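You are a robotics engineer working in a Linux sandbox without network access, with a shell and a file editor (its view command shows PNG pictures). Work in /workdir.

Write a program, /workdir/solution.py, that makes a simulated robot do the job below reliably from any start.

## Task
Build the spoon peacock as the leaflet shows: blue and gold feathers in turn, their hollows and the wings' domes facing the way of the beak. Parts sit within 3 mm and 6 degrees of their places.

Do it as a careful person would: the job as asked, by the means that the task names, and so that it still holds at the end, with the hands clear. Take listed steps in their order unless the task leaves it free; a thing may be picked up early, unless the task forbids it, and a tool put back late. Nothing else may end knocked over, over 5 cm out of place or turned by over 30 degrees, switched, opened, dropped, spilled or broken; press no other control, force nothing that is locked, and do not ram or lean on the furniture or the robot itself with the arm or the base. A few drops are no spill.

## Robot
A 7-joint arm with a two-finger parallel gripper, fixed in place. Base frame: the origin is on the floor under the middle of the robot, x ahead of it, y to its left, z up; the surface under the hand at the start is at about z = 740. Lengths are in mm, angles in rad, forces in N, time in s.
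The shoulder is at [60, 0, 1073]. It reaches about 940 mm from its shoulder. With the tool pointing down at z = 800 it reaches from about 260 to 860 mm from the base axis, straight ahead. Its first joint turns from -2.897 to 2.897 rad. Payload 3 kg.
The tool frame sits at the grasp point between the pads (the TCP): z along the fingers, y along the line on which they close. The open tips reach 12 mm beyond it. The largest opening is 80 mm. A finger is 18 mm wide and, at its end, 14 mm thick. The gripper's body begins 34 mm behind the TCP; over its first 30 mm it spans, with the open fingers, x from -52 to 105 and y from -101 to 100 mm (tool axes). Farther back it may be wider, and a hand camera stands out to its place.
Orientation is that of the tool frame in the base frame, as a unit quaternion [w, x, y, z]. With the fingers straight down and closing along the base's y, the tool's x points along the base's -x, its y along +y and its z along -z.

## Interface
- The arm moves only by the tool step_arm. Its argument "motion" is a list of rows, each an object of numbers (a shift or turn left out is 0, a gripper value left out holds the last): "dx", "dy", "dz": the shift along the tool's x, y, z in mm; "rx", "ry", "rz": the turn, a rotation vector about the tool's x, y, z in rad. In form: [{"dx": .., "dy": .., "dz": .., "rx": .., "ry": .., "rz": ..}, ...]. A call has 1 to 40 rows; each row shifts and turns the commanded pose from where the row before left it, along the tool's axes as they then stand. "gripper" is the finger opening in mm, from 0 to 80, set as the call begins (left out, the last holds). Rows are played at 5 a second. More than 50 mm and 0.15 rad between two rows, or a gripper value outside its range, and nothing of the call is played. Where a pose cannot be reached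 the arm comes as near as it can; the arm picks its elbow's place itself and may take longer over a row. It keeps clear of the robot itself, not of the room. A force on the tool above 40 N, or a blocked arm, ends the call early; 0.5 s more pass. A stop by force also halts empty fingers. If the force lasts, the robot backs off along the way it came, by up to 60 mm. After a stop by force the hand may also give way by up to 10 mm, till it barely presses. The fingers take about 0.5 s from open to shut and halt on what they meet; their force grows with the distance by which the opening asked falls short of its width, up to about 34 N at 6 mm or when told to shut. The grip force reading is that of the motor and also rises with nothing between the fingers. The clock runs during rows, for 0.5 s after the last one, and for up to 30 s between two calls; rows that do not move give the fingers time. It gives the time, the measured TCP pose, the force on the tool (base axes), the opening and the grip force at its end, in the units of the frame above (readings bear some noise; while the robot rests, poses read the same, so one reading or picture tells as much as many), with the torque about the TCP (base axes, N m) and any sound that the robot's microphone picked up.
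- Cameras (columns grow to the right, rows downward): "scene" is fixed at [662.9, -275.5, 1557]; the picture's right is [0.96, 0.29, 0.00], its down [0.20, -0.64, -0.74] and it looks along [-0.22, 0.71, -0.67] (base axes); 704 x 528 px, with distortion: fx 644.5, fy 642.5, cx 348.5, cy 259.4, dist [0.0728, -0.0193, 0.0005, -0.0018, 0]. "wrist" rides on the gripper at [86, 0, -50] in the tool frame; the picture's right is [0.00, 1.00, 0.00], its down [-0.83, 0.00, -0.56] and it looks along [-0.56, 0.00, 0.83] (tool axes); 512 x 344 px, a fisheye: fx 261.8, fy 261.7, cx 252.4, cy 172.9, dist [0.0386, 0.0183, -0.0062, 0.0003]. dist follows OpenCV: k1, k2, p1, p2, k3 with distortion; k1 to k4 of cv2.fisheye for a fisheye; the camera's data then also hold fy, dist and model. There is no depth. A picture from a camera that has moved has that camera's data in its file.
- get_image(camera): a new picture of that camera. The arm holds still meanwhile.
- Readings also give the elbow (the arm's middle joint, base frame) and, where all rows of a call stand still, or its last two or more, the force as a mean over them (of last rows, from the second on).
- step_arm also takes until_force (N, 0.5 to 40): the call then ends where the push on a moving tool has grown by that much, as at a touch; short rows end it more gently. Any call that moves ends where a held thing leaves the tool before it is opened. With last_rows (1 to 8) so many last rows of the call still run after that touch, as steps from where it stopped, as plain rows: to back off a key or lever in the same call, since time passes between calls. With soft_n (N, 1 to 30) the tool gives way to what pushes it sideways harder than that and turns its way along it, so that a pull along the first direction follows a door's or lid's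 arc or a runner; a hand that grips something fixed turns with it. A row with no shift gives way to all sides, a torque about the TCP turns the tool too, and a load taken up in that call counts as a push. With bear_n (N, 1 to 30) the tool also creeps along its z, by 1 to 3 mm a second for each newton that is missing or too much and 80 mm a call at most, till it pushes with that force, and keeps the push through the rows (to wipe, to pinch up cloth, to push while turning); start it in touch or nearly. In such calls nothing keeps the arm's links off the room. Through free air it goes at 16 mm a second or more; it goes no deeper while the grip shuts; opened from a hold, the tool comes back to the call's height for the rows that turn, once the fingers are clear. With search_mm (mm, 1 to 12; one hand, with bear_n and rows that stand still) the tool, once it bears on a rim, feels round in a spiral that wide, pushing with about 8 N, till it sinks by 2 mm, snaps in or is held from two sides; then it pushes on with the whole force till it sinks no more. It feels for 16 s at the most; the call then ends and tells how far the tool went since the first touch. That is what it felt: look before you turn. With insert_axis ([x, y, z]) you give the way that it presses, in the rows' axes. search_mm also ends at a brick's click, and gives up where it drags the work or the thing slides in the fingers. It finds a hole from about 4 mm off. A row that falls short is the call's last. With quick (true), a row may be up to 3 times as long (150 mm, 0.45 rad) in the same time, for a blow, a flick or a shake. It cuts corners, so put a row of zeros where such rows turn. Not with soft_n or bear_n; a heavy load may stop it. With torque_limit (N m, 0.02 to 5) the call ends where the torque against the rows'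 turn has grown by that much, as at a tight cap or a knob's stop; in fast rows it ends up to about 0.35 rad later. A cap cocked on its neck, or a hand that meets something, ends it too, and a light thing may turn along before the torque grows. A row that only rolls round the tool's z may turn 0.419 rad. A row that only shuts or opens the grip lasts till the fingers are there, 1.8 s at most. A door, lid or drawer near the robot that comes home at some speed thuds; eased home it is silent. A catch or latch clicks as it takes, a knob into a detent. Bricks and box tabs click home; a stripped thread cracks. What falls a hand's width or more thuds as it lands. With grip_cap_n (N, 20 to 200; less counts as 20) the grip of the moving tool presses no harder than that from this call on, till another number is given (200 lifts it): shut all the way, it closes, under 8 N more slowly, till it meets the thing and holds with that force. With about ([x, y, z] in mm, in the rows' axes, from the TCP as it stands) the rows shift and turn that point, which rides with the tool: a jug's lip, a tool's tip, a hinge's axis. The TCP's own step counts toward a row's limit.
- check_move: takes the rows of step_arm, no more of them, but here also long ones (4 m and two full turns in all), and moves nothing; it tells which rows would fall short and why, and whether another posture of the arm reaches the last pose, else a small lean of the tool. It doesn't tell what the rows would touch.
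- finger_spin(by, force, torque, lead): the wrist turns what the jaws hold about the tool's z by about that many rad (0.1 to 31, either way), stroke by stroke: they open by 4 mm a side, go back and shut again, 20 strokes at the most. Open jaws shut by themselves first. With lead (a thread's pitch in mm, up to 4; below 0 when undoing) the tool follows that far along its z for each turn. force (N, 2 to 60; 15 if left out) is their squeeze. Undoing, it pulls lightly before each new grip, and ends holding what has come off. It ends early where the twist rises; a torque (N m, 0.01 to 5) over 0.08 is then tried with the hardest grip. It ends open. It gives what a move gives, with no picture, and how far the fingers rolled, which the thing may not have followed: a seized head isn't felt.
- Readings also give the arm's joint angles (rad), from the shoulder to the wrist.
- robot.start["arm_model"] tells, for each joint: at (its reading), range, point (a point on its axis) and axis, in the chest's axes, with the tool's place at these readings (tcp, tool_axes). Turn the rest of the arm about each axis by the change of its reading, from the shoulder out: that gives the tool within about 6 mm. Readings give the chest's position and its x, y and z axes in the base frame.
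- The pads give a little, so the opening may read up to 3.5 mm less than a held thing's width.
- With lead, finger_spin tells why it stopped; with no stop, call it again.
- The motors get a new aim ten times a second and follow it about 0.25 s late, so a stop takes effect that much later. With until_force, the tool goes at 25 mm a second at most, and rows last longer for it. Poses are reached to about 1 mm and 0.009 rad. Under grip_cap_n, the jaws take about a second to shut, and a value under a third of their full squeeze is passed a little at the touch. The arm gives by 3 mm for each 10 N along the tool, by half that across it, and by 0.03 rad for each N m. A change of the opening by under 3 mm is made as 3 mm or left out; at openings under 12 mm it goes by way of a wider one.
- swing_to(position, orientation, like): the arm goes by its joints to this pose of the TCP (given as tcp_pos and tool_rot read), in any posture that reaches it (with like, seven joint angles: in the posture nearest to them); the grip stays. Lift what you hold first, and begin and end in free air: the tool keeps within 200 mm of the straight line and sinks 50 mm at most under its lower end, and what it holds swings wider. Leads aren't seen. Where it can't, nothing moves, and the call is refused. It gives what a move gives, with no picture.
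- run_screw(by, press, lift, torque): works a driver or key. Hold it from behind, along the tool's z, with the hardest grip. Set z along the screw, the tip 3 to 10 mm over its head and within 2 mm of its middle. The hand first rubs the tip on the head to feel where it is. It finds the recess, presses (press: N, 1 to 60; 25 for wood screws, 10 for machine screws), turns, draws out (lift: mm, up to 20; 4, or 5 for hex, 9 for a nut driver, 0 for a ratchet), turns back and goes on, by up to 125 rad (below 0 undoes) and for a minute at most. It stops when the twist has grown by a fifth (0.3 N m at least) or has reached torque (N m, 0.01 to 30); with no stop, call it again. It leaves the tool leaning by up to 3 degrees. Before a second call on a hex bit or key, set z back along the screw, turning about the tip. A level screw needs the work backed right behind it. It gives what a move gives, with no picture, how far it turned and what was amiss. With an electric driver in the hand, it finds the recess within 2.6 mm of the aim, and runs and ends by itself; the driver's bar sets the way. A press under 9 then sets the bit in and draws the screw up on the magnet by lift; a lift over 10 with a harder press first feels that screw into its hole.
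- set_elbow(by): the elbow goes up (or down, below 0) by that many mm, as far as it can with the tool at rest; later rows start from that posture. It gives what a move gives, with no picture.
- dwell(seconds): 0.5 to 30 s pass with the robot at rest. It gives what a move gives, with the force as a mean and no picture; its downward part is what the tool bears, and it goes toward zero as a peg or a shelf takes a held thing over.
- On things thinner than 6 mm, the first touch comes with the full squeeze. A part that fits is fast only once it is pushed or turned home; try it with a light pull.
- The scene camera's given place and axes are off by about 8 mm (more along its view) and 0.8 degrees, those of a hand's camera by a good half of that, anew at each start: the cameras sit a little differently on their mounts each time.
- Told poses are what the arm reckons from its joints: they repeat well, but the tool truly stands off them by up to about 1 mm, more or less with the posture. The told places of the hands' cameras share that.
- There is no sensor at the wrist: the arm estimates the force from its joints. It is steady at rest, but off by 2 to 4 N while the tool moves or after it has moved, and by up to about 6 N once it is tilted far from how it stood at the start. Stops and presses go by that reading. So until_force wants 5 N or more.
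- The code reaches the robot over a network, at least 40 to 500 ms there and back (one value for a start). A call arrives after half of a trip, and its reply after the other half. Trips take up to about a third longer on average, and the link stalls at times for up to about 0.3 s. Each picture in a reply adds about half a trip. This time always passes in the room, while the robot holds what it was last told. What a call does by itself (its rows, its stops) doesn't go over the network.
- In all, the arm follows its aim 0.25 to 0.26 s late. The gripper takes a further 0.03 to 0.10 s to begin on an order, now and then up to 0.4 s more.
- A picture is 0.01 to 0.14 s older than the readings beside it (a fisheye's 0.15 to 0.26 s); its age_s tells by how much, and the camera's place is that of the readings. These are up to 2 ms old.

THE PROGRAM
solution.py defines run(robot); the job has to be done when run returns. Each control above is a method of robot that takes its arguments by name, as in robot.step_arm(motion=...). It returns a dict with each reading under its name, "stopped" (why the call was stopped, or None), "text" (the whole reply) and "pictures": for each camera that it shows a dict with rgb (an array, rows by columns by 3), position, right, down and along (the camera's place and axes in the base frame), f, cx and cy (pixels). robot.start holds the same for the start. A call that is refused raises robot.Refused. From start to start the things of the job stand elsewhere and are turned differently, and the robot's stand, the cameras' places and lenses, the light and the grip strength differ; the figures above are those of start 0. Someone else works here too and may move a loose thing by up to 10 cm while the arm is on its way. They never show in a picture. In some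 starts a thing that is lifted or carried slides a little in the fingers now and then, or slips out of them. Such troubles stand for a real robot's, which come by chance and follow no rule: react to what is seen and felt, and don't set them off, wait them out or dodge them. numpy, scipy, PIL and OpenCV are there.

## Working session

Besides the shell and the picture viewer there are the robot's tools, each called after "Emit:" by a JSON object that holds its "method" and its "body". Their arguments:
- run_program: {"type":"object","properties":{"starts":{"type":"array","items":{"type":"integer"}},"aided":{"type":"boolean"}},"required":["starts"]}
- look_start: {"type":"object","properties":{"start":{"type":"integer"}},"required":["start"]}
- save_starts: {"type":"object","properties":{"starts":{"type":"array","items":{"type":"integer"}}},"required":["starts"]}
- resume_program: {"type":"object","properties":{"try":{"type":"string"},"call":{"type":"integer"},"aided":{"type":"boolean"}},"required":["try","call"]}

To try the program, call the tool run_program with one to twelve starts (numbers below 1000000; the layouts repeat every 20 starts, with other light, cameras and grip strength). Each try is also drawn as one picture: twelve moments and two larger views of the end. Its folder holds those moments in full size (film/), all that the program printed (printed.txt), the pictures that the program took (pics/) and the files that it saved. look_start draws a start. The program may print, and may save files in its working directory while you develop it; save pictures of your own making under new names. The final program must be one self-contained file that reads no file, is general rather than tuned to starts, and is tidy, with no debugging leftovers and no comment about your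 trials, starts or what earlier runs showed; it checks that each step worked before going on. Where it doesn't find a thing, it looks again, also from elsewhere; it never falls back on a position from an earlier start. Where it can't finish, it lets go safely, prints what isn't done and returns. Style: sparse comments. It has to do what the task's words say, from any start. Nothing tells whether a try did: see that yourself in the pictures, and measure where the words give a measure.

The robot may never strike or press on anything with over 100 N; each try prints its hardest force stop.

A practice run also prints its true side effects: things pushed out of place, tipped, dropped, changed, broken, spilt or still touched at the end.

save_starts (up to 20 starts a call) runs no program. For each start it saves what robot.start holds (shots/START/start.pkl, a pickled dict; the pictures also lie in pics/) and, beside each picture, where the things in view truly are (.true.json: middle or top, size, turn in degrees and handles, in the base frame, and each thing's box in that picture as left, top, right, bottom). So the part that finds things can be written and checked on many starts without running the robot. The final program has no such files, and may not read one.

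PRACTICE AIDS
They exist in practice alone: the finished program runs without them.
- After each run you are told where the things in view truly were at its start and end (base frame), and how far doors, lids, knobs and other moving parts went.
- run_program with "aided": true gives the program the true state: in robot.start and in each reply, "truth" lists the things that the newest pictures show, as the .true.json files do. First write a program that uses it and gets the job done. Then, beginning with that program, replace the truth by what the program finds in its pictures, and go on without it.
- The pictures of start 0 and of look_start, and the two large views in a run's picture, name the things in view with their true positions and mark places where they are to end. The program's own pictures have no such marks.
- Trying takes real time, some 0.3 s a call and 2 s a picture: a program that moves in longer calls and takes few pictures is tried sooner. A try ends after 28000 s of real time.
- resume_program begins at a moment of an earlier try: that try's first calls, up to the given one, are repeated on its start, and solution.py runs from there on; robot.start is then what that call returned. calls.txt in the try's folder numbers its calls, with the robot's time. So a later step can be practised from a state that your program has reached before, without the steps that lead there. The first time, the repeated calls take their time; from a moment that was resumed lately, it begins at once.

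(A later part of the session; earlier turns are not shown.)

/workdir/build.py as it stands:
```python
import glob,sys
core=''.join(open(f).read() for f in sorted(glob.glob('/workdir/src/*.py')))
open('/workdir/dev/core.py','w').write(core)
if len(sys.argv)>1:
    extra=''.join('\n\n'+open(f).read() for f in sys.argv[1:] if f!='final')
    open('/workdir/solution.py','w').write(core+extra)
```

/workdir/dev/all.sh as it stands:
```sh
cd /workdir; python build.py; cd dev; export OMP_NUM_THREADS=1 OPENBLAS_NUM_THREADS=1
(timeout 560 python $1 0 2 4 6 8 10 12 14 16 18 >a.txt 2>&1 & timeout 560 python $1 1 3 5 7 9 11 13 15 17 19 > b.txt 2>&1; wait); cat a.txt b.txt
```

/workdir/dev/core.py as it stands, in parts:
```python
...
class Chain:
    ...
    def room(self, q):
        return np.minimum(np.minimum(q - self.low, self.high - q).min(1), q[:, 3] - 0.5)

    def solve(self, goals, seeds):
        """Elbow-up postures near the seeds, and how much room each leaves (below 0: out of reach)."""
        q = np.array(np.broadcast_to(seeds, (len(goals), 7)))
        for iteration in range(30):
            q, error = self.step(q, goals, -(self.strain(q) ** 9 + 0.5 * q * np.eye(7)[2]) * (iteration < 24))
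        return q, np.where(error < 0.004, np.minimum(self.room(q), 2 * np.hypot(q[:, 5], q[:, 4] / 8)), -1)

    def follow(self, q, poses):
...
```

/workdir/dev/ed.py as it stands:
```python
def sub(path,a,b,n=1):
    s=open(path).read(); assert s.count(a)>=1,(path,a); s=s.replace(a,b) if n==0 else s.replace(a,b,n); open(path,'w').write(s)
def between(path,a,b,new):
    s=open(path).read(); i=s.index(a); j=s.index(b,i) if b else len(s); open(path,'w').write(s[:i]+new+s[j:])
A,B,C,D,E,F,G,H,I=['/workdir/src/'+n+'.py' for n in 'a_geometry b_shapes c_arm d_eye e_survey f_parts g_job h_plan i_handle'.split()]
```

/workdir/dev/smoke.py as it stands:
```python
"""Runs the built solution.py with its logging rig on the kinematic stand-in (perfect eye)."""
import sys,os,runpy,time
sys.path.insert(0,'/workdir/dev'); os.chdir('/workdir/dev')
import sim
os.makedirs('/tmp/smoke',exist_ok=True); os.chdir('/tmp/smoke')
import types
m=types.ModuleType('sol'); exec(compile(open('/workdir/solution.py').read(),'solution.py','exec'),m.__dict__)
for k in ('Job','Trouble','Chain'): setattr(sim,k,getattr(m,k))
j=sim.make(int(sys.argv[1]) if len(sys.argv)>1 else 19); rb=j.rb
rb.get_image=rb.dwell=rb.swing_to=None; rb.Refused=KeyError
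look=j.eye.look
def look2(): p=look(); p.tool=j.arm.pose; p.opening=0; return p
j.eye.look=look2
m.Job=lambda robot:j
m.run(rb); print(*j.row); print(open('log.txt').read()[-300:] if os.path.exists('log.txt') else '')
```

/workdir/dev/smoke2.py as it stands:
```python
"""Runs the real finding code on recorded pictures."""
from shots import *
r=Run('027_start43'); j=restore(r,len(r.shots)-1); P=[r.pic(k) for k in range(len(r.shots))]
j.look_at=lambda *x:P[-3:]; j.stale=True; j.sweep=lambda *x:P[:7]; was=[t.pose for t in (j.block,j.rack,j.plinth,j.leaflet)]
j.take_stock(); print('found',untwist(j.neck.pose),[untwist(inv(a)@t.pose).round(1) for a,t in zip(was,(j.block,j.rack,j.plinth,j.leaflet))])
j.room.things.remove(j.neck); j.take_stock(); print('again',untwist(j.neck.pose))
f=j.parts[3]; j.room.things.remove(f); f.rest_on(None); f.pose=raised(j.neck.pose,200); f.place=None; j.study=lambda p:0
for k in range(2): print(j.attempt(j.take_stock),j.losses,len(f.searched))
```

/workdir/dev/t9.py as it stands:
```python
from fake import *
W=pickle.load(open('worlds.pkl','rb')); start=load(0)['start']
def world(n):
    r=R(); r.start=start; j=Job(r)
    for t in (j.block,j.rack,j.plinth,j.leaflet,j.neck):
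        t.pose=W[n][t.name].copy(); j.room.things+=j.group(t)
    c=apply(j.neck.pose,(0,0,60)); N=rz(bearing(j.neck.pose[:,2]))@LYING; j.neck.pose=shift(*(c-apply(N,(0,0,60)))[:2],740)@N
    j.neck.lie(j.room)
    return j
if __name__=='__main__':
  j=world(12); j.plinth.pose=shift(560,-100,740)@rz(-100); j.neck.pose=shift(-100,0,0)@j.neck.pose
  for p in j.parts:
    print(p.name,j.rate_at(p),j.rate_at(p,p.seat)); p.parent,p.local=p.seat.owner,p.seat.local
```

```bash
cd /workdir/dev;  export OMP_NUM_THREADS=1 OPENBLAS_NUM_THREADS=1; (python refind.py 54:142 54:197 46:123 55:99 47:76 55:88 55:115 46:222 46:281 46:257 46:230 57:216 55:110 46:338 46:242 49:59 46:302 >b.txt 2>&1 &  python refind.py 46:275 46:341 46:225 57:15 57:555 57:629 57:552 57:504 57:480 57:585 57:431 57:608 57:524 49:306 42:145 029_start69:283 029_start69:334 029_start69:309 029_start62:311 >a.txt 2>&1; wait); cat a.txt b.txt | grep -v "^ \|Trace\|Error" | sed 's/  */ /g'
```

```text
46:275 neck 0.66->0.66 off 0.7->1.2 [-0.1 -1.2 -0.1] tilt 88 vs 87 up [ 1. -0. 0.] t7 [0.47|0.66]
46:341 neck 0.67->0.68 off 1.0->1.1 [-0.9 -0.6 0.2] tilt 88 vs 88 up [ 1. -0.1 0. ] t7 [0.48|0.68]
46:225 neck 0.68->0.68 off 1.0->1.1 [-0.3 -1. -0.3] tilt 88 vs 87 up [ 1. -0.1 0. ] t6 [0.48|0.68]
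57:15 neck 0.68->0.68 off 1.6->1.6 [ 0.2 -1.2 -1.1] tilt 88 vs 88 up [-1. -0.1 0. ] t7 [0.53|0.68]
57:555 neck 0.77->0.44 off 5.0->11.2 [11.1 -1. -0.2] tilt 87 vs 100 up [-1. -0.1 -0.2] t7 [0.67|0.44]
57:629 neck 0.66->0.63 off 4.4->8.2 [ 7.5 1.3 -3.1] tilt 87 vs 79 up [-1. -0. 0.2] t8 [0.54|0.63]
57:552 neck 0.64->0.60 off 17.3->12.8 [11.9 -4.3 -1.7] tilt 87 vs 97 up [-1. 0.2 -0.1] t7 [0.67|0.60]
57:504 neck 0.60->0.35 off 498.2->470.0 [ 56.9 182.8 429.3] tilt 87 vs 88 up [-1. 0.1 0. ] t7 [0.21|0.35]
57:480 neck 0.60->0.36 off 499.9->469.5 [ 62.2 114.5 451. ] tilt 87 vs 87 up [-1. 0.1 0.1] t7 [0.20|0.36]
57:585 neck 0.57->0.28 off 454.6->424.2 [ 102.1 -176.7 371.9] tilt 87 vs 88 up [-0.9 -0.3 0. ] t7 [0.21|0.28]
57:431 wing 0.81->0.82 off 1.6->1.6 [ 0.1 -0.5 1.5] tilt 90 vs 90 up [-0. -1. -0.] t5 [0.57|0.82]
57:608 wing 0.55->0.94 off 23.1->1.3 [0.7 0.3 1. ] tilt 90 vs 90 up [-0. -1. 0.] t4 [0.63|0.94]
57:524 wing 0.50->0.48 off 165.9->141.7 [104.2 -19.2 94.1] tilt 90 vs 91 up [-0.2 -1. -0. ] t5 [0.60|0.48]
49:306 crest 0.86->0.98 off 4.2->0.7 [ 0.2 -0.4 -0.5] tilt 62 vs 62 up [-0. -0.9 0.5] t2 [0.63|0.98]
42:145 tube 0.70->0.74 off 75.4->0.7 [ 0.4 -0.1 0.6] tilt 90 vs 90 up [-0.1 -1. -0. ] t3 [0.77|0.74]
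69:283 tube 0.43->0.42 off 19.0->18.9 [-13.9 6.8 -10.9] tilt 90 vs 0 up [ 0. -0. 1.] t2 [0.36|0.42]
69:334 tube 0.67->0.67 off 155.7->157.6 [ -61.6 -145.1 -2. ] tilt 0 vs 1 up [-0. -0. 1.] t3 [0.62|0.67]
69:309 tube 0.94->0.96 off 0.5->0.5 [-0.1 -0.2 0.4] tilt 90 vs 90 up [-0. -1. 0.] t3 [0.54|0.96]
62:311 crest 0.97->0.96 off 1.5->1.4 [-1.4 -0.2 0.4] tilt 88 vs 88 up [ 0. -1. 0.] t2 [0.88|0.96]
54:142 feather 1.08->1.10 off 5.7->5.5 [-0.2 -5.5 0.2] tilt 87 vs 88 up [0.1 1. 0. ] t5 [0.88|1.10]
54:197 feather 1.06->1.08 off 5.8->0.5 [-0. 0.3 -0.4] tilt 87 vs 88 up [-0. -1. 0.] t6 [0.78|1.08]
46:123 feather 1.05->1.08 off 4.4->1.1 [ 0.4 -0.5 -0.8] tilt 90 vs 90 up [-0. 1. -0.] t5 [0.86|1.08]
55:99 feather 1.04->1.06 off 4.3->1.2 [-0.1 -1.1 0.3] tilt 90 vs 90 up [-0.1 1. -0. ] t6 [0.70|1.06]
47:76 feather 1.03->1.05 off 6.6->1.3 [-0.4 1.3 0.2] tilt 87 vs 88 up [ 0. -1. 0.] t6 [0.75|1.05]
55:88 feather 1.00->1.12 off 5.3->1.1 [ 0.8 -0.7 0.5] tilt 90 vs 90 up [-0. -1. 0.] t6 [0.67|1.12]
55:115 feather 0.96->0.98 off 4.6->4.7 [ 0.2 -4.7 -0.6] tilt 109 vs 110 up [-0.1 -0.9 -0.3] t7 [0.60|0.98]
46:222 feather 0.91->0.93 off 3.7->1.4 [-0.1 -1.4 -0.2] tilt 93 vs 92 up [ 0. 1. -0.] t6 [0.49|0.93]
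46:281 feather 0.90->0.90 off 4.1->4.2 [ 0. -4. -1.1] tilt 71 vs 72 up [-0. -0.9 0.3] t7 [0.43|0.90]
46:257 feather 0.85->0.91 off 4.4->1.0 [ 0.4 -0.9 -0.1] tilt 90 vs 90 up [-0. 1. 0.] t7 [0.51|0.91]
46:230 feather 0.81->0.88 off 4.4->0.9 [ 0.2 -0.9 -0.3] tilt 90 vs 90 up [-0. 1. 0.] t6 [0.48|0.88]
57:216 feather 0.79->1.07 off 5.2->0.5 [ 0. -0.5 -0.1] tilt 90 vs 90 up [ 0. -1. -0.] t6 [0.77|1.07]
55:110 feather 0.73->1.05 off 7.4->0.8 [-0.5 0.1 -0.6] tilt 90 vs 91 up [-0. 1. -0.] t8 [0.68|1.05]
46:338 feather 0.60->0.97 off 21.3->0.9 [ 0.8 0.2 -0. ] tilt 90 vs 90 up [0. 1. 0.] t6 [0.51|0.97]
46:242 feather 0.84->0.90 off 0.6->0.7 [-0.2 -0.6 0.1] tilt 90 vs 90 up [-0. 1. -0.] t6 [0.51|0.90]
49:59 feather 0.54->0.53 off 82.6->25.4 [25.2 0.6 2.6] tilt 101 vs 99 up [ 0.1 -1. -0.2] t6 [0.57|0.53]
46:302 feather 0.51->0.94 off 88.6->1.0 [ 0.9 -0.3 -0.1] tilt 90 vs 90 up [ 0. 1. -0.] t6 [0.52|0.94]
```

```bash
cd /workdir; PYTHONPATH=dev python - <<'E'
from ed import *
sub(C,'''        return q, np.where(error < 0.004, np.minimum(self.room(q), 2 * np.hypot(q[:, 5], q[:, 4] / 8)), -1)
''','''        room = np.min([self.room(q), 2 * np.hypot(q[:, 5], q[:, 4] / 8), 1.4 - np.abs(q[:, 2])], axis=0)
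        return q, np.where(error < 0.004, room, -1)
''')
E
bash dev/all.sh sim.py | cut -c1-230
```

```text
0 seated 15 r569 mv45 t757 c317 p171 cpu26 gap 7.7 tube | pl fa0 fe0 fe0 fe0 fe0 fe0 fe0 fe0 tu1 tu1 bo0 wi0 wi2 ne18>b ne4 cr0
2 seated 15 r588 mv20 t810 c335 p176 cpu37 gap 3.5 neck | pl ne6>T fa0 fe0 fe0 fe0 fe1 fe0 fe0 fe0 tu4 tu4 bo2 wi2 wi2 ne6>r ne1 cr3
4 seated 15 r689 mv0 t760 c319 p171 cpu22 gap 11.4 tube | pl fa0 fe0 fe0 fe0 fe0 fe0 fe0 fe0 tu4 tu4 bo0 wi2 wi2 ne6>r ne1 cr0
6 seated 15 r698 mv0 t750 c321 p171 cpu21 gap 11.2 tube | pl fa0 fe0 fe0 fe0 fe0 fe0 fe0 fe2 tu0 tu8 bo0 wi0 wi0 ne6>r ne1 cr0
8 seated 15 r734 mv20 t753 c320 p171 cpu40 gap 11.0 blue feather | pl fa0 fe0 fe0 fe0 fe0 fe0 fe1 fe0 tu4 tu4 bo0 wi0 wi0 ne6>r ne1 cr0
10 seated 15 r550 mv57 t880 c361 p189 cpu55 gap 11.3 tube | pl fa0 fe0 fe0 fe0 fe0 fe0 fe0 fe0 tu6 tu8 bo2 wi1 !no clear way was found@reach! wi4>r wi0 wi4>r wi0 ne6>r ne1 cr4
12 seated 15 r479 mv85 t816 c341 p176 cpu41 gap 5.6 neck | pl ne11>T fa0 fe0 fe0 fe0 fe0 fe1 fe0 fe0 tu0 tu0 bo2 wi2 wi0 ne6>r ne3 cr0
14 seated 15 r573 mv40 t822 c340 p176 cpu31 gap 2.7 blue feather | pl fa0 fe0 fe0 fe0 fe0 fe0 fe0 fe0 tu1 tu4 bo2 wi0 wi0 ne8>T ne6>r ne3 cr0
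16 seated 15 r683 mv60 t823 c338 p180 cpu29 gap 1.1 neck | pl fa3 fe0 fe0 fe0 fe1 fe0 fe0>b fe3 fe0 tu4 tu4 bo0 wi0 wi2 ne18>b ne0 cr0
18 seated 15 r599 mv102 t821 c340 p180 cpu30 gap 11.4 tube | pl fa0 fe0 fe0 fe0 fe0 fe0 fe0 fe0 tu4 tu4 bo2 wi4>r wi0 wi2 ne6>r ne1 cr0
1 seated 15 r579 mv0 t804 c335 p176 cpu26 gap 10.8 neck | pl fa0 fe4 fe4 fe0 fe0 fe0 fe0 fe0 tu4 tu4 bo0 wi0 wi0 ne10>T ne6>r ne0 cr0
3 seated 15 r628 mv0 t805 c334 p176 cpu27 gap 6.7 neck | pl ne7>T fa0 fe0 fe0 fe0 fe2 fe0 fe0 fe0 tu1 tu4 bo2 wi0 wi2 ne6>r ne1 cr0
5 seated 15 r598 mv0 t774 c324 p171 cpu27 gap 8.0 tube | pl fa0 fe0 fe4 fe0 fe0 fe0 fe4 fe0 tu1 tu1 bo2 wi0 wi0 ne20>r ne3 cr0
7 seated 15 r667 mv40 t787 c320 p171 cpu49 gap 6.6 body | pl fa4 fe0 fe0 fe0 fe0 fe0 fe0 fe0 tu1 tu8 bo0 wi0 wi0 ne6>r ne1 cr0
9 seated 15 r634 mv0 t767 c310 p169 cpu45 gap 8.0 tube | fa0 fe2 fe2 fe5 fe0 fe0 fe2 fe4 tu0 tu1 bo0 wi0 wi0 ne6>r ne0 cr0
11 seated 15 r596 mv0 t757 c318 p171 cpu21 gap 8.0 tube | pl fa0 fe0 fe0 fe0 fe0 fe0 fe0 fe0 tu1 tu1 bo2 wi0 wi0 ne6>r ne1 cr0
13 seated 15 r549 mv45 t769 c321 p171 cpu25 gap 8.0 tube | pl fa0 fe0 fe0 fe0 fe0 fe0 fe1 fe0 tu1 tu1 bo2 wi0 wi0 ne18>b ne4 cr0
15 seated 15 r583 mv28 t815 c337 p176 cpu29 gap 3.3 neck | pl ne5>T fa1 fe0 fe0 fe0 fe0 fe0 fe0 fe0 tu0 tu1 bo0 wi0 wi0 ne22>r ne0 cr0
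17 seated 15 r692 mv0 t809 c337 p176 cpu30 gap 11.3 neck | pl ne9>T fa0 fe0 fe0 fe0 fe0 fe0 fe0 fe0 tu4 tu4 bo0 wi2 wi0 ne22>r ne1 cr0
19 seated 15 r646 mv28 t755 c318 p171 cpu23 gap 8.1 tube | pl fa0 fe0 fe0 fe0 fe0 fe0 fe0 fe0 tu1 tu4 bo2 wi0 wi2 ne6>r ne1 cr0
```

```bash
cd /workdir; python build.py dev/dbg.py dev/run1.py; cat dev/run1.py; (timeout 280 python dev/smoke.py 2>&1 | tail -5) ; cd dev; timeout 280 python smoke2.py 2>&1 | tail -5
```

```text
def run(robot):
    j=rig(robot)
    guarded(j,lambda:(j.build(),j.finish()))
pl fa0 fe0 fe0 fe0 fe0 fe0 fe0 fe0 tu1 tu4 bo2 wi0 wi2 ne6>r ne1 cr0
. 0. 0. 0. 0.]
 753.0 c317    fit [168, 169, 170] plinth 0.90 [0. 0. 0. 0. 0. 0.] body 0.90 [0. 0. 0. 0. 0. 0.] neck 0.90 [0. 0. 0. 0. 0. 0.]
 753.0 c317    fit [168, 169, 170] plinth 0.90 [0. 0. 0. 0. 0. 0.] body 0.90 [0. 0. 0. 0. 0. 0.] neck 0.90 [0. 0. 0. 0. 0. 0.] crest 0.90 [0. 0. 0. 0. 0. 0.]

again [731.38 348.02 743.93  83.74  60.13 -95.17]
the gold feather was not found
False 1 5
the gold feather was not found
False 2 11
```

Emit:
{"method": "run_program", "body": {"starts": [100,101,102,103,104,105,106,107,108,109,110,111], "aided": true}}

```text
start 100: the program ran to its end; ended at 1084 s after 547 calls; force stops 1, the hardest at 40 N; side effects: none; picture: runs/030_start100/film.png
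truly, at the start (base frame, mm): peacock plinth middle [395.0, 388.0, 780.0], turned -53.0 degrees; tail fan middle [695.0, 269.0, 803.0], turned -45.0 degrees; blue feather middle [201.0, 720.0, 812.0], turned -41.0 degrees; gold feather middle [167.0, 643.0, 812.0], turned -41.0 degrees; blue feather middle [239.0, 687.0, 812.0], turned -41.0 degrees; gold feather middle [205.0, 610.0, 812.0], turned -41.0 degrees; blue feather middle [276.0, 654.0, 812.0], turned -41.0 degrees; gold feather middle [243.0, 577.0, 812.0], turned -41.0 degrees; blue feather middle [314.0, 621.0, 812.0], turned -41.0 degrees; leg tube middle [631.0, 242.0, 777.0], turned -45.0 degrees; leg tube middle [666.0, 206.0, 777.0], turned -45.0 degrees; peacock body middle [604.0, 334.0, 795.0], turned -45.0 degrees; wing middle [507.0, 253.0, 785.0], turned -45.0 degrees; wing middle [546.0, 214.0, 785.0], turned -45.0 degrees; peacock neck middle [812.0, 304.0, 747.0], turned 104.0 degrees; crest middle [584.0, 182.0, 769.0], turned -45.0 degrees
truly, at the end (base frame, mm): peacock plinth middle [375.0, 429.0, 780.0], turned -64.0 degrees; tail fan middle [409.0, 446.0, 821.0], turned -64.0 degrees; blue feather middle [374.0, 523.0, 865.0], turned -64.0 degrees; gold feather middle [384.0, 504.0, 888.0], turned -64.0 degrees; blue feather middle [448.0, 370.0, 865.0], turned -64.0 degrees; gold feather middle [438.0, 390.0, 888.0], turned -64.0 degrees; blue feather middle [396.0, 478.0, 904.0], turned -64.0 degrees; gold feather middle [412.0, 451.0, 910.0], turned -64.0 degrees; blue feather middle [427.0, 415.0, 904.0], turned -64.0 degrees; leg tube middle [355.0, 433.0, 785.0], turned -64.0 degrees; leg tube middle [365.0, 411.0, 785.0], turned -65.0 degrees; peacock body middle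 [360.0, 422.0, 837.0], turned -64.0 degrees; wing middle [344.0, 467.0, 880.0], turned -67.0 degrees; wing middle [385.0, 381.0, 880.0], turned -62.0 degrees; peacock neck middle [325.0, 406.0, 904.0], turned -64.0 degrees; crest middle [328.0, 408.0, 969.0], turned -64.0 degrees
The peacock is built.
seated 15 real 1169 pictures 176

start 101: the program ran to its end; ended at 1070 s after 536 calls; force stops 0; side effects: none; picture: runs/030_start101/film.png
truly, at the start (base frame, mm): peacock plinth middle [571.0, -95.0, 780.0], turned 28.0 degrees; tail fan middle [598.0, -373.0, 803.0], turned -88.0 degrees; blue feather middle [498.0, 217.0, 812.0], turned -60.0 degrees; gold feather middle [441.0, 156.0, 812.0], turned -60.0 degrees; blue feather middle [523.0, 174.0, 812.0], turned -60.0 degrees; gold feather middle [466.0, 112.0, 812.0], turned -60.0 degrees; blue feather middle [548.0, 131.0, 812.0], turned -60.0 degrees; gold feather middle [491.0, 69.0, 812.0], turned -60.0 degrees; blue feather middle [573.0, 87.0, 812.0], turned -60.0 degrees; leg tube middle [533.0, -350.0, 777.0], turned -88.0 degrees; leg tube middle [534.0, -400.0, 777.0], turned -88.0 degrees; peacock body middle [575.0, -264.0, 795.0], turned -88.0 degrees; wing middle [450.0, -258.0, 785.0], turned -88.0 degrees; wing middle [451.0, -313.0, 785.0], turned -88.0 degrees; peacock neck middle [361.0, -124.0, 747.0], turned 123.0 degrees; crest middle [457.0, -363.0, 769.0], turned -88.0 degrees
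truly, at the end (base frame, mm): peacock plinth middle [572.0, -95.0, 780.0], turned -75.0 degrees; tail fan middle [609.0, -86.0, 821.0], turned -75.0 degrees; blue feather middle [590.0, -4.0, 866.0], turned -75.0 degrees; gold feather middle [596.0, -25.0, 889.0], turned -75.0 degrees; blue feather middle [633.0, -167.0, 864.0], turned -75.0 degrees; gold feather middle [628.0, -147.0, 888.0], turned -75.0 degrees; blue feather middle [603.0, -52.0, 904.0], turned -75.0 degrees; gold feather middle [614.0, -85.0, 910.0], turned -75.0 degrees; blue feather middle [621.0, -120.0, 903.0], turned -75.0 degrees; leg tube middle [554.0, -88.0, 785.0], turned -75.0 degrees; leg tube middle [560.0, -111.0, 785.0], turned -74.0 degrees; peacock body middle [556.0, -100.0, 837.0], turned -75.0 degrees; wing middle [550.0, -52.0, 881.0], turned -77.0 degrees; wing middle [574.0, -144.0, 880.0], turned -73.0 degrees; peacock neck middle [520.0, -110.0, 904.0], turned -75.0 degrees; crest middle [523.0, -108.0, 969.0], turned -75.0 degrees
The peacock is built.
seated 15 real 1148 pictures 177

start 102: the program ran to its end; ended at 1052 s after 532 calls; force stops 1, the hardest at 40 N; side effects: none; picture: runs/030_start102/film.png
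truly, at the start (base frame, mm): peacock plinth middle [586.0, 64.0, 780.0], turned -98.0 degrees; tail fan middle [568.0, -289.0, 803.0], turned -104.0 degrees; blue feather middle [661.0, 331.0, 812.0], turned -105.0 degrees; gold feather middle [577.0, 327.0, 812.0], turned -105.0 degrees; blue feather middle [648.0, 283.0, 812.0], turned -105.0 degrees; gold feather middle [564.0, 279.0, 812.0], turned -105.0 degrees; blue feather middle [636.0, 235.0, 812.0], turned -105.0 degrees; gold feather middle [552.0, 231.0, 812.0], turned -105.0 degrees; blue feather middle [623.0, 186.0, 812.0], turned -105.0 degrees; leg tube middle [511.0, -248.0, 777.0], turned -104.0 degrees; leg tube middle [499.0, -297.0, 777.0], turned -104.0 degrees; peacock body middle [576.0, -177.0, 795.0], turned -104.0 degrees; wing middle [457.0, -136.0, 785.0], turned -104.0 degrees; wing middle [443.0, -190.0, 785.0], turned -104.0 degrees; peacock neck middle [353.0, 14.0, 747.0], turned -83.0 degrees; crest middle [435.0, -239.0, 769.0], turned -104.0 degrees
truly, at the end (base frame, mm): peacock plinth middle [586.0, 43.0, 780.0], turned -62.0 degrees; tail fan middle [620.0, 61.0, 821.0], turned -62.0 degrees; blue feather middle [582.0, 137.0, 865.0], turned -62.0 degrees; gold feather middle [593.0, 118.0, 889.0], turned -62.0 degrees; blue feather middle [662.0, -12.0, 865.0], turned -62.0 degrees; gold feather middle [652.0, 7.0, 888.0], turned -62.0 degrees; blue feather middle [606.0, 93.0, 904.0], turned -62.0 degrees; gold feather middle [625.0, 63.0, 910.0], turned -62.0 degrees; blue feather middle [639.0, 32.0, 904.0], turned -62.0 degrees; leg tube middle [567.0, 46.0, 785.0], turned -61.0 degrees; peacock body middle [571.0, 35.0, 837.0], turned -62.0 degrees; wing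 middle [554.0, 80.0, 880.0], turned -64.0 degrees; wing middle [599.0, -4.0, 880.0], turned -59.0 degrees; peacock neck middle [538.0, 17.0, 904.0], turned -62.0 degrees; crest middle [541.0, 18.0, 969.0], turned -62.0 degrees
no clear way was found
The peacock is built.
seated 15 real 1186 pictures 177

start 103: the program ran to its end; ended at 942 s after 530 calls; force stops 0; side effects: none; picture: runs/030_start103/film.png
truly, at the start (base frame, mm): peacock plinth middle [539.0, 323.0, 780.0], turned 156.0 degrees; tail fan middle [776.0, 90.0, 803.0], turned -48.0 degrees; blue feather middle [416.0, 631.0, 812.0], turned -72.0 degrees; gold feather middle [348.0, 582.0, 812.0], turned -72.0 degrees; blue feather middle [431.0, 583.0, 812.0], turned -72.0 degrees; gold feather middle [363.0, 535.0, 812.0], turned -72.0 degrees; blue feather middle [447.0, 535.0, 812.0], turned -72.0 degrees; gold feather middle [378.0, 487.0, 812.0], turned -72.0 degrees; blue feather middle [462.0, 488.0, 812.0], turned -72.0 degrees; leg tube middle [711.0, 64.0, 777.0], turned -48.0 degrees; leg tube middle [744.0, 27.0, 777.0], turned -48.0 degrees; peacock body middle [687.0, 158.0, 795.0], turned -48.0 degrees; wing middle [587.0, 81.0, 785.0], turned -48.0 degrees; wing middle [624.0, 40.0, 785.0], turned -48.0 degrees; peacock neck middle [699.0, 308.0, 747.0], turned 174.0 degrees; crest middle [662.0, 6.0, 769.0], turned -48.0 degrees
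truly, at the end (base frame, mm): peacock plinth middle [539.0, 324.0, 780.0], turned -51.0 degrees; tail fan middle [569.0, 348.0, 821.0], turned -51.0 degrees; blue feather middle [518.0, 415.0, 865.0], turned -52.0 degrees; gold feather middle [533.0, 399.0, 888.0], turned -52.0 degrees; blue feather middle [624.0, 283.0, 865.0], turned -51.0 degrees; gold feather middle [611.0, 301.0, 888.0], turned -51.0 degrees; blue feather middle [550.0, 377.0, 904.0], turned -51.0 degrees; gold feather middle [573.0, 350.0, 910.0], turned -51.0 degrees; blue feather middle [593.0, 322.0, 904.0], turned -51.0 degrees; leg tube middle [519.0, 324.0, 785.0], turned -52.0 degrees; leg tube middle [534.0, 305.0, 785.0], turned -51.0 degrees; peacock body middle [526.0, 314.0, 837.0], turned -51.0 degrees; wing middle [502.0, 355.0, 880.0], turned -53.0 degrees; wing middle [560.0, 280.0, 880.0], turned -49.0 degrees; peacock neck middle [497.0, 290.0, 904.0], turned -51.0 degrees; crest middle [500.0, 292.0, 969.0], turned -51.0 degrees
The peacock is built.
seated 15 real 1080 pictures 176

start 104: the program ran to its end; ended at 851 s after 534 calls; force stops 0; side effects: none; picture: runs/030_start104/film.png
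truly, at the start (base frame, mm): peacock plinth middle [421.0, 546.0, 780.0], turned 17.0 degrees; tail fan middle [678.0, 270.0, 803.0], turned -51.0 degrees; blue feather middle [158.0, 559.0, 812.0], turned -32.0 degrees; gold feather middle [137.0, 478.0, 812.0], turned -32.0 degrees; blue feather middle [201.0, 533.0, 812.0], turned -32.0 degrees; gold feather middle [180.0, 452.0, 812.0], turned -32.0 degrees; blue feather middle [243.0, 507.0, 812.0], turned -32.0 degrees; gold feather middle [223.0, 426.0, 812.0], turned -32.0 degrees; blue feather middle [286.0, 481.0, 812.0], turned -32.0 degrees; leg tube middle [612.0, 248.0, 777.0], turned -51.0 degrees; leg tube middle [643.0, 209.0, 777.0], turned -51.0 degrees; peacock body middle [593.0, 342.0, 795.0], turned -51.0 degrees; wing middle [489.0, 271.0, 785.0], turned -51.0 degrees; wing middle [524.0, 228.0, 785.0], turned -51.0 degrees; peacock neck middle [336.0, 366.0, 747.0], turned -173.0 degrees; crest middle [559.0, 193.0, 769.0], turned -51.0 degrees
truly, at the end (base frame, mm): peacock plinth middle [359.0, 584.0, 780.0], turned -23.0 degrees; tail fan middle [374.0, 619.0, 821.0], turned -23.0 degrees; blue feather middle [298.0, 655.0, 866.0], turned -23.0 degrees; gold feather middle [318.0, 647.0, 889.0], turned -23.0 degrees; blue feather middle [453.0, 588.0, 865.0], turned -23.0 degrees; gold feather middle [433.0, 596.0, 888.0], turned -23.0 degrees; blue feather middle [344.0, 635.0, 904.0], turned -23.0 degrees; gold feather middle [377.0, 622.0, 910.0], turned -23.0 degrees; blue feather middle [408.0, 607.0, 904.0], turned -23.0 degrees; leg tube middle [341.0, 574.0, 785.0], turned -23.0 degrees; leg tube middle [364.0, 565.0, 785.0], turned -23.0 degrees; peacock body middle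 [352.0, 569.0, 837.0], turned -23.0 degrees; wing middle [311.0, 593.0, 880.0], turned -25.0 degrees; wing middle [398.0, 555.0, 880.0], turned -21.0 degrees; peacock neck middle [338.0, 534.0, 904.0], turned -23.0 degrees; crest middle [340.0, 538.0, 969.0], turned -23.0 degrees
the plinth is not where it was
The peacock is built.
seated 15 real 1006 pictures 179

start 105: the program ran to its end; ended at 917 s after 561 calls; force stops 1, the hardest at 40 N; side effects: none; picture: runs/030_start105/film.png
truly, at the start (base frame, mm): peacock plinth middle [583.0, -132.0, 780.0], turned 140.0 degrees; tail fan middle [587.0, -429.0, 803.0], turned -69.0 degrees; blue feather middle [517.0, 216.0, 812.0], turned -65.0 degrees; gold feather middle [455.0, 160.0, 812.0], turned -65.0 degrees; blue feather middle [538.0, 171.0, 812.0], turned -65.0 degrees; gold feather middle [476.0, 115.0, 812.0], turned -65.0 degrees; blue feather middle [559.0, 126.0, 812.0], turned -65.0 degrees; gold feather middle [497.0, 69.0, 812.0], turned -65.0 degrees; blue feather middle [580.0, 80.0, 812.0], turned -65.0 degrees; leg tube middle [518.0, -429.0, 777.0], turned -69.0 degrees; leg tube middle [535.0, -475.0, 777.0], turned -69.0 degrees; peacock body middle [529.0, -333.0, 795.0], turned -69.0 degrees; wing middle [409.0, -368.0, 785.0], turned -69.0 degrees; wing middle [428.0, -420.0, 785.0], turned -69.0 degrees; peacock neck middle [410.0, -222.0, 747.0], turned -60.0 degrees; crest middle [450.0, -465.0, 769.0], turned -69.0 degrees
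truly, at the end (base frame, mm): peacock plinth middle [585.0, -133.0, 780.0], turned -111.0 degrees; tail fan middle [621.0, -147.0, 821.0], turned -111.0 degrees; blue feather middle [653.0, -68.0, 865.0], turned -111.0 degrees; gold feather middle [645.0, -89.0, 888.0], turned -111.0 degrees; blue feather middle [593.0, -227.0, 865.0], turned -111.0 degrees; gold feather middle [601.0, -207.0, 888.0], turned -111.0 degrees; blue feather middle [635.0, -115.0, 904.0], turned -111.0 degrees; gold feather middle [625.0, -149.0, 910.0], turned -111.0 degrees; blue feather middle [611.0, -180.0, 904.0], turned -111.0 degrees; leg tube middle [566.0, -139.0, 785.0], turned -110.0 degrees; peacock body middle [569.0, -127.0, 837.0], turned -111.0 degrees; wing middle [591.0, -85.0, 880.0], turned -113.0 degrees; wing middle [558.0, -174.0, 880.0], turned -109.0 degrees; peacock neck middle [534.0, -114.0, 904.0], turned -111.0 degrees; crest middle [537.0, -115.0, 969.0], turned -111.0 degrees
the tube did not go in
the neck did not go in
The peacock is built.
seated 15 real 1063 pictures 188

start 106: the program ran to its end; ended at 239 s after 115 calls; force stops 0; side effects: none; picture: runs/030_start106/film.png
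truly, at the start (base frame, mm): peacock plinth middle [507.0, 480.0, 780.0], turned 86.0 degrees; tail fan middle [728.0, 308.0, 803.0], turned -22.0 degrees; blue feather middle [195.0, 538.0, 812.0], turned -39.0 degrees; gold feather middle [164.0, 460.0, 812.0], turned -39.0 degrees; blue feather middle [234.0, 506.0, 812.0], turned -39.0 degrees; gold feather middle [203.0, 428.0, 812.0], turned -39.0 degrees; blue feather middle [273.0, 475.0, 812.0], turned -39.0 degrees; gold feather middle [242.0, 397.0, 812.0], turned -39.0 degrees; blue feather middle [312.0, 443.0, 812.0], turned -39.0 degrees; leg tube middle [680.0, 257.0, 777.0], turned -22.0 degrees; leg tube middle [727.0, 239.0, 777.0], turned -22.0 degrees; peacock body middle [618.0, 330.0, 795.0], turned -22.0 degrees; wing middle [562.0, 218.0, 785.0], turned -22.0 degrees; wing middle [614.0, 197.0, 785.0], turned -22.0 degrees; peacock neck middle [388.0, 144.0, 747.0], turned 47.0 degrees; crest middle [662.0, 183.0, 769.0], turned -22.0 degrees
truly, at the end (base frame, mm): peacock plinth middle [569.0, 428.0, 791.0], turned 62.0 degrees; tail fan middle [728.0, 308.0, 803.0], turned -22.0 degrees; blue feather middle [195.0, 538.0, 812.0], turned -39.0 degrees; gold feather middle [164.0, 460.0, 812.0], turned -39.0 degrees; blue feather middle [234.0, 506.0, 812.0], turned -39.0 degrees; gold feather middle [203.0, 428.0, 812.0], turned -39.0 degrees; blue feather middle [273.0, 475.0, 812.0], turned -39.0 degrees; gold feather middle [242.0, 397.0, 812.0], turned -39.0 degrees; blue feather middle [312.0, 443.0, 812.0], turned -39.0 degrees; leg tube middle [680.0, 257.0, 777.0], turned -22.0 degrees; leg tube middle [727.0, 239.0, 777.0], turned -22.0 degrees; peacock body middle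 [618.0, 330.0, 795.0], turned -22.0 degrees; wing middle [563.0, 217.0, 785.0], turned -22.0 degrees; wing middle [614.0, 197.0, 785.0], turned -22.0 degrees; peacock neck middle [388.0, 144.0, 747.0], turned 47.0 degrees; crest middle [662.0, 184.0, 769.0], turned -22.0 degrees
the plinth slipped out of the fingers
the plinth is not where it was
the arm was stopped on its way
the plinth was not found
Not in place: fan, gold feather, gold feather, gold feather, blue feather, blue feather, blue feather, blue feather, tube, tube, body, wing, wing, neck, crest
seated 0 real 317 pictures 51

start 107: the program ran to its end; ended at 1044 s after 592 calls; force stops 0; side effects: none; picture: runs/030_start107/film.png
truly, at the start (base frame, mm): peacock plinth middle [604.0, 356.0, 780.0], turned -69.0 degrees; tail fan middle [885.0, 270.0, 803.0], turned -28.0 degrees; blue feather middle [380.0, 667.0, 812.0], turned -36.0 degrees; gold feather middle [353.0, 588.0, 812.0], turned -36.0 degrees; blue feather middle [420.0, 638.0, 812.0], turned -36.0 degrees; gold feather middle [394.0, 559.0, 812.0], turned -36.0 degrees; blue feather middle [461.0, 609.0, 812.0], turned -36.0 degrees; gold feather middle [434.0, 529.0, 812.0], turned -36.0 degrees; blue feather middle [501.0, 580.0, 812.0], turned -36.0 degrees; leg tube middle [833.0, 225.0, 777.0], turned -28.0 degrees; leg tube middle [877.0, 201.0, 777.0], turned -28.0 degrees; peacock body middle [779.0, 304.0, 795.0], turned -28.0 degrees; wing middle [711.0, 198.0, 785.0], turned -28.0 degrees; wing middle [760.0, 172.0, 785.0], turned -28.0 degrees; peacock neck middle [594.0, 186.0, 747.0], turned -129.0 degrees; crest middle [806.0, 153.0, 769.0], turned -28.0 degrees
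truly, at the end (base frame, mm): peacock plinth middle [563.0, 356.0, 780.0], turned -65.0 degrees; tail fan middle [598.0, 372.0, 821.0], turned -65.0 degrees; blue feather middle [565.0, 450.0, 865.0], turned -65.0 degrees; gold feather middle [574.0, 430.0, 888.0], turned -65.0 degrees; blue feather middle [635.0, 296.0, 865.0], turned -65.0 degrees; gold feather middle [627.0, 316.0, 888.0], turned -65.0 degrees; blue feather middle [586.0, 405.0, 904.0], turned -65.0 degrees; gold feather middle [602.0, 373.0, 910.0], turned -65.0 degrees; blue feather middle [615.0, 341.0, 904.0], turned -65.0 degrees; leg tube middle [544.0, 360.0, 785.0], turned -64.0 degrees; leg tube middle [553.0, 338.0, 785.0], turned -66.0 degrees; peacock body middle [548.0, 349.0, 837.0], turned -65.0 degrees; wing middle [533.0, 395.0, 880.0], turned -67.0 degrees; wing middle [573.0, 308.0, 880.0], turned -63.0 degrees; peacock neck middle [513.0, 333.0, 904.0], turned -65.0 degrees; crest middle [517.0, 334.0, 969.0], turned -65.0 degrees
the neck did not go in
the crest seems to have slid in the fingers
The peacock is built.
seated 15 real 1262 pictures 201

start 108: the program ran to its end; ended at 1388 s after 723 calls; force stops 0; side effects: none; picture: runs/030_start108/film.png
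truly, at the start (base frame, mm): peacock plinth middle [598.0, 406.0, 780.0], turned -108.0 degrees; tail fan middle [810.0, 235.0, 803.0], turned -53.0 degrees; blue feather middle [397.0, 607.0, 812.0], turned -73.0 degrees; gold feather middle [327.0, 560.0, 812.0], turned -73.0 degrees; blue feather middle [411.0, 559.0, 812.0], turned -73.0 degrees; gold feather middle [342.0, 512.0, 812.0], turned -73.0 degrees; blue feather middle [426.0, 512.0, 812.0], turned -73.0 degrees; gold feather middle [357.0, 464.0, 812.0], turned -73.0 degrees; blue feather middle [440.0, 464.0, 812.0], turned -73.0 degrees; leg tube middle [743.0, 215.0, 777.0], turned -53.0 degrees; leg tube middle [773.0, 176.0, 777.0], turned -53.0 degrees; peacock body middle [728.0, 310.0, 795.0], turned -53.0 degrees; wing middle [622.0, 243.0, 785.0], turned -53.0 degrees; wing middle [655.0, 199.0, 785.0], turned -53.0 degrees; peacock neck middle [533.0, 100.0, 747.0], turned -72.0 degrees; crest middle [689.0, 162.0, 769.0], turned -53.0 degrees
truly, at the end (base frame, mm): peacock plinth middle [522.0, 387.0, 780.0], turned -45.0 degrees; tail fan middle [549.0, 414.0, 821.0], turned -45.0 degrees; blue feather middle [491.0, 476.0, 865.0], turned -45.0 degrees; gold feather middle [507.0, 461.0, 888.0], turned -45.0 degrees; blue feather middle [610.0, 355.0, 865.0], turned -45.0 degrees; gold feather middle [596.0, 372.0, 888.0], turned -45.0 degrees; blue feather middle [526.0, 440.0, 904.0], turned -45.0 degrees; gold feather middle [553.0, 417.0, 910.0], turned -45.0 degrees; blue feather middle [576.0, 391.0, 904.0], turned -45.0 degrees; leg tube middle [502.0, 384.0, 785.0], turned -43.0 degrees; leg tube middle [519.0, 367.0, 785.0], turned -45.0 degrees; peacock body middle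 [510.0, 375.0, 837.0], turned -45.0 degrees; wing middle [480.0, 413.0, 880.0], turned -47.0 degrees; wing middle [548.0, 346.0, 880.0], turned -43.0 degrees; peacock neck middle [483.0, 348.0, 904.0], turned -45.0 degrees; crest middle [486.0, 350.0, 969.0], turned -45.0 degrees
the plinth is not where it was
the neck did not get between the fingers
the neck seems to have slid in the fingers
the neck slipped out of the fingers
The peacock is built.
seated 15 real 1568 pictures 254

start 109: the program ran to its end; ended at 822 s after 508 calls; force stops 0; side effects: none; picture: runs/030_start109/film.png
truly, at the start (base frame, mm): peacock plinth middle [625.0, 107.0, 780.0], turned -109.0 degrees; tail fan middle [562.0, -430.0, 803.0], turned -98.0 degrees; blue feather middle [402.0, 163.0, 812.0], turned -53.0 degrees; gold feather middle [353.0, 95.0, 812.0], turned -53.0 degrees; blue feather middle [432.0, 123.0, 812.0], turned -53.0 degrees; gold feather middle [383.0, 55.0, 812.0], turned -53.0 degrees; blue feather middle [462.0, 84.0, 812.0], turned -53.0 degrees; gold feather middle [413.0, 15.0, 812.0], turned -53.0 degrees; blue feather middle [492.0, 44.0, 812.0], turned -53.0 degrees; leg tube middle [501.0, -396.0, 777.0], turned -98.0 degrees; leg tube middle [494.0, -446.0, 777.0], turned -98.0 degrees; peacock body middle [557.0, -318.0, 795.0], turned -98.0 degrees; wing middle [434.0, -291.0, 785.0], turned -98.0 degrees; wing middle [427.0, -346.0, 785.0], turned -98.0 degrees; peacock neck middle [339.0, -436.0, 747.0], turned -145.0 degrees; crest middle [424.0, -396.0, 769.0], turned -98.0 degrees
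truly, at the end (base frame, mm): peacock plinth middle [625.0, 107.0, 780.0], turned -109.0 degrees; tail fan middle [661.0, 95.0, 821.0], turned -109.0 degrees; blue feather middle [636.0, 14.0, 865.0], turned -109.0 degrees; gold feather middle [643.0, 35.0, 888.0], turned -109.0 degrees; blue feather middle [692.0, 174.0, 865.0], turned -109.0 degrees; gold feather middle [684.0, 154.0, 888.0], turned -109.0 degrees; blue feather middle [652.0, 61.0, 904.0], turned -109.0 degrees; gold feather middle [666.0, 93.0, 910.0], turned -109.0 degrees; blue feather middle [675.0, 127.0, 904.0], turned -109.0 degrees; leg tube middle [614.0, 124.0, 785.0], turned -109.0 degrees; leg tube middle [606.0, 101.0, 785.0], turned -109.0 degrees; peacock body middle [609.0, 113.0, 837.0], turned -109.0 degrees; wing middle [630.0, 156.0, 880.0], turned -111.0 degrees; wing middle [599.0, 66.0, 880.0], turned -107.0 degrees; peacock neck middle [574.0, 125.0, 904.0], turned -109.0 degrees; crest middle [578.0, 124.0, 969.0], turned -109.0 degrees
The peacock is built.
seated 15 real 1006 pictures 169

start 110: the program ran to its end; ended at 1157 s after 583 calls; force stops 1, the hardest at 41 N; side effects: none; picture: runs/030_start110/film.png
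truly, at the start (base frame, mm): peacock plinth middle [307.0, 387.0, 780.0], turned -109.0 degrees; tail fan middle [538.0, 209.0, 803.0], turned -46.0 degrees; blue feather middle [217.0, 711.0, 812.0], turned -52.0 degrees; gold feather middle [170.0, 642.0, 812.0], turned -52.0 degrees; blue feather middle [248.0, 672.0, 812.0], turned -52.0 degrees; gold feather middle [201.0, 603.0, 812.0], turned -52.0 degrees; blue feather middle [279.0, 633.0, 812.0], turned -52.0 degrees; gold feather middle [232.0, 563.0, 812.0], turned -52.0 degrees; blue feather middle [310.0, 593.0, 812.0], turned -52.0 degrees; leg tube middle [474.0, 181.0, 777.0], turned -46.0 degrees; leg tube middle [509.0, 145.0, 777.0], turned -46.0 degrees; peacock body middle [447.0, 273.0, 795.0], turned -46.0 degrees; wing middle [350.0, 193.0, 785.0], turned -46.0 degrees; wing middle [389.0, 153.0, 785.0], turned -46.0 degrees; peacock neck middle [716.0, 202.0, 747.0], turned 154.0 degrees; crest middle [427.0, 121.0, 769.0], turned -46.0 degrees
truly, at the end (base frame, mm): peacock plinth middle [348.0, 428.0, 780.0], turned -47.0 degrees; tail fan middle [376.0, 454.0, 821.0], turned -48.0 degrees; blue feather middle [321.0, 518.0, 865.0], turned -48.0 degrees; gold feather middle [336.0, 503.0, 888.0], turned -48.0 degrees; blue feather middle [435.0, 393.0, 865.0], turned -48.0 degrees; gold feather middle [420.0, 409.0, 888.0], turned -48.0 degrees; blue feather middle [355.0, 482.0, 904.0], turned -48.0 degrees; gold feather middle [379.0, 456.0, 910.0], turned -48.0 degrees; blue feather middle [401.0, 430.0, 904.0], turned -48.0 degrees; leg tube middle [328.0, 426.0, 785.0], turned -47.0 degrees; leg tube middle [345.0, 408.0, 785.0], turned -47.0 degrees; peacock body middle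 [336.0, 417.0, 837.0], turned -47.0 degrees; wing middle [308.0, 456.0, 880.0], turned -50.0 degrees; wing middle [372.0, 385.0, 880.0], turned -45.0 degrees; peacock neck middle [308.0, 391.0, 904.0], turned -47.0 degrees; crest middle [311.0, 393.0, 969.0], turned -46.0 degrees
the wing did not go in
the neck did not go in
The peacock is built.
seated 15 real 1262 pictures 191

start 111: the program ran to its end; ended at 802 s after 502 calls; force stops 0; side effects: none; picture: runs/030_start111/film.png
truly, at the start (base frame, mm): peacock plinth middle [484.0, 347.0, 780.0], turned -139.0 degrees; tail fan middle [635.0, 140.0, 803.0], turned -45.0 degrees; blue feather middle [337.0, 624.0, 812.0], turned -67.0 degrees; gold feather middle [273.0, 570.0, 812.0], turned -67.0 degrees; blue feather middle [356.0, 578.0, 812.0], turned -67.0 degrees; gold feather middle [293.0, 524.0, 812.0], turned -67.0 degrees; blue feather middle [376.0, 532.0, 812.0], turned -67.0 degrees; gold feather middle [312.0, 478.0, 812.0], turned -67.0 degrees; blue feather middle [396.0, 486.0, 812.0], turned -67.0 degrees; leg tube middle [571.0, 112.0, 777.0], turned -45.0 degrees; leg tube middle [606.0, 76.0, 777.0], turned -45.0 degrees; peacock body middle [543.0, 204.0, 795.0], turned -45.0 degrees; wing middle [447.0, 123.0, 785.0], turned -45.0 degrees; wing middle [486.0, 84.0, 785.0], turned -45.0 degrees; peacock neck middle [682.0, 23.0, 747.0], turned 177.0 degrees; crest middle [524.0, 51.0, 769.0], turned -45.0 degrees
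truly, at the end (base frame, mm): peacock plinth middle [485.0, 345.0, 780.0], turned -67.0 degrees; tail fan middle [520.0, 360.0, 821.0], turned -67.0 degrees; blue feather middle [490.0, 440.0, 865.0], turned -67.0 degrees; gold feather middle [498.0, 419.0, 889.0], turned -67.0 degrees; blue feather middle [555.0, 283.0, 865.0], turned -67.0 degrees; gold feather middle [547.0, 303.0, 888.0], turned -67.0 degrees; blue feather middle [508.0, 393.0, 904.0], turned -67.0 degrees; gold feather middle [524.0, 361.0, 910.0], turned -67.0 degrees; blue feather middle [536.0, 329.0, 904.0], turned -67.0 degrees; leg tube middle [465.0, 350.0, 785.0], turned -64.0 degrees; leg tube middle [475.0, 328.0, 785.0], turned -69.0 degrees; peacock body middle [469.0, 339.0, 837.0], turned -67.0 degrees; wing middle [456.0, 385.0, 880.0], turned -69.0 degrees; wing middle [493.0, 297.0, 880.0], turned -65.0 degrees; peacock neck middle [434.0, 324.0, 904.0], turned -67.0 degrees; crest middle [438.0, 326.0, 969.0], turned -67.0 degrees
The peacock is built.
seated 15 real 929 pictures 171
```

```bash
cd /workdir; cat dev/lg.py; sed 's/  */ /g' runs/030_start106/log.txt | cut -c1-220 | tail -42
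```

```text
import sys,re,glob
# lg.py run t0 t1 [regex to keep]
L=open(glob.glob(f'/workdir/runs/{sys.argv[1]}*')[0]+'/log.txt').read().split('\n'); t0,t1=float(sys.argv[2]),float(sys.argv[3])
keep=sys.argv[4] if len(sys.argv)>4 else r'TROUBLE|  at |  ! |truth|take |open |grip |NOT F|fit_held|drag|lay |press|survey'
last=''
for l in L:
    m=re.match(r'\s*([\d.]+) c(\d+) (.*)',l)
    if not m or not t0<=float(m[1])<=t1 or not re.search(keep,l): continue
    s=re.sub(r'\s+',' ',m[3]).replace('[ ','[').replace(' ]',']'); s=re.sub(r'-0\.(?=[ \]])','0',s); s=re.sub(r'\.(?=[ \]])','',s)
    s=re.sub(r'stopped in row (\d+): the force on the tool changed.*got \[\]',r'force row \1',s); s=re.sub(r' q \[.*?\]','',s)
    if s!=last: print(round(float(m[1])),s[:190])
    last=s
 0.0 c0 survey
 24.9 c15 calibrate
 60.1 c31 find neck 
 76.4 c37 lying 15 [ 872.5 -275.8 744. ] 0.37 [-1. -0.1 0. ] truth [-343. 95.2 7.5] off [ 58.3 -628.1 -133.3] tilt 88 vs 87.5
 96.5 c43 lying 18 [357.5 144.2 744. ] 0.77 [ 1. -0. 0.1] truth [-343. 95.2 7.5] off [ 0.2 -1.3 -0.2] tilt 88 vs 87.0
 96.5 c43 [440. 136.8 744. -17.6 -85.7 -17.8] truth [-343. 95.2 7.5] off [ 0.2 -1.3 -0.2] tilt 88 vs 87.0
 96.5 c43 set_plinth
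 96.5 c43 take plinth 
 116.5 c46 fit [21] plinth 0.71 [ 0.1 0.2 0.2 -0. -0. 0. ]
 118.2 c48 fit [21, 22] plinth 0.70 [ 0. -0. 0.1 -0. -0. -0.1]
 122.4 c50 creep [-0.5 0.1 -0.2] [ 0.3 -0.3 0.4]
 123.8 c51 open 29.7 err [ 0.3 0. 0.4 -0. 0.1 -0. ] q [ 0.5 0.7 0.3 1.7 -0.3 0.7 -2.1] F [ 1.3 -0.2 0.7]
 130.1 c53 TROUBLE Slipped the plinth slipped out of the fingers ['set_plinth', 'move_plinth', 'play'] [494.1 469.8 823. ]
 130.1 c53 set_plinth
 130.1 c53 study plinth
 138.2 c57 TROUBLE Moved the plinth is not where it was ['set_plinth', 'study', 'refit'] [502.9 442. 881.9]
 138.2 c57 survey
 157.1 c69 ! stopped in row 15: the held thing left the tool; the commanded pose is now the measured one ['heard: thud'] F [1.8, 1.3, -0.3] open 0.0
 161.1 c69 survey
 183.9 c84 survey
 209.1 c99 survey
```

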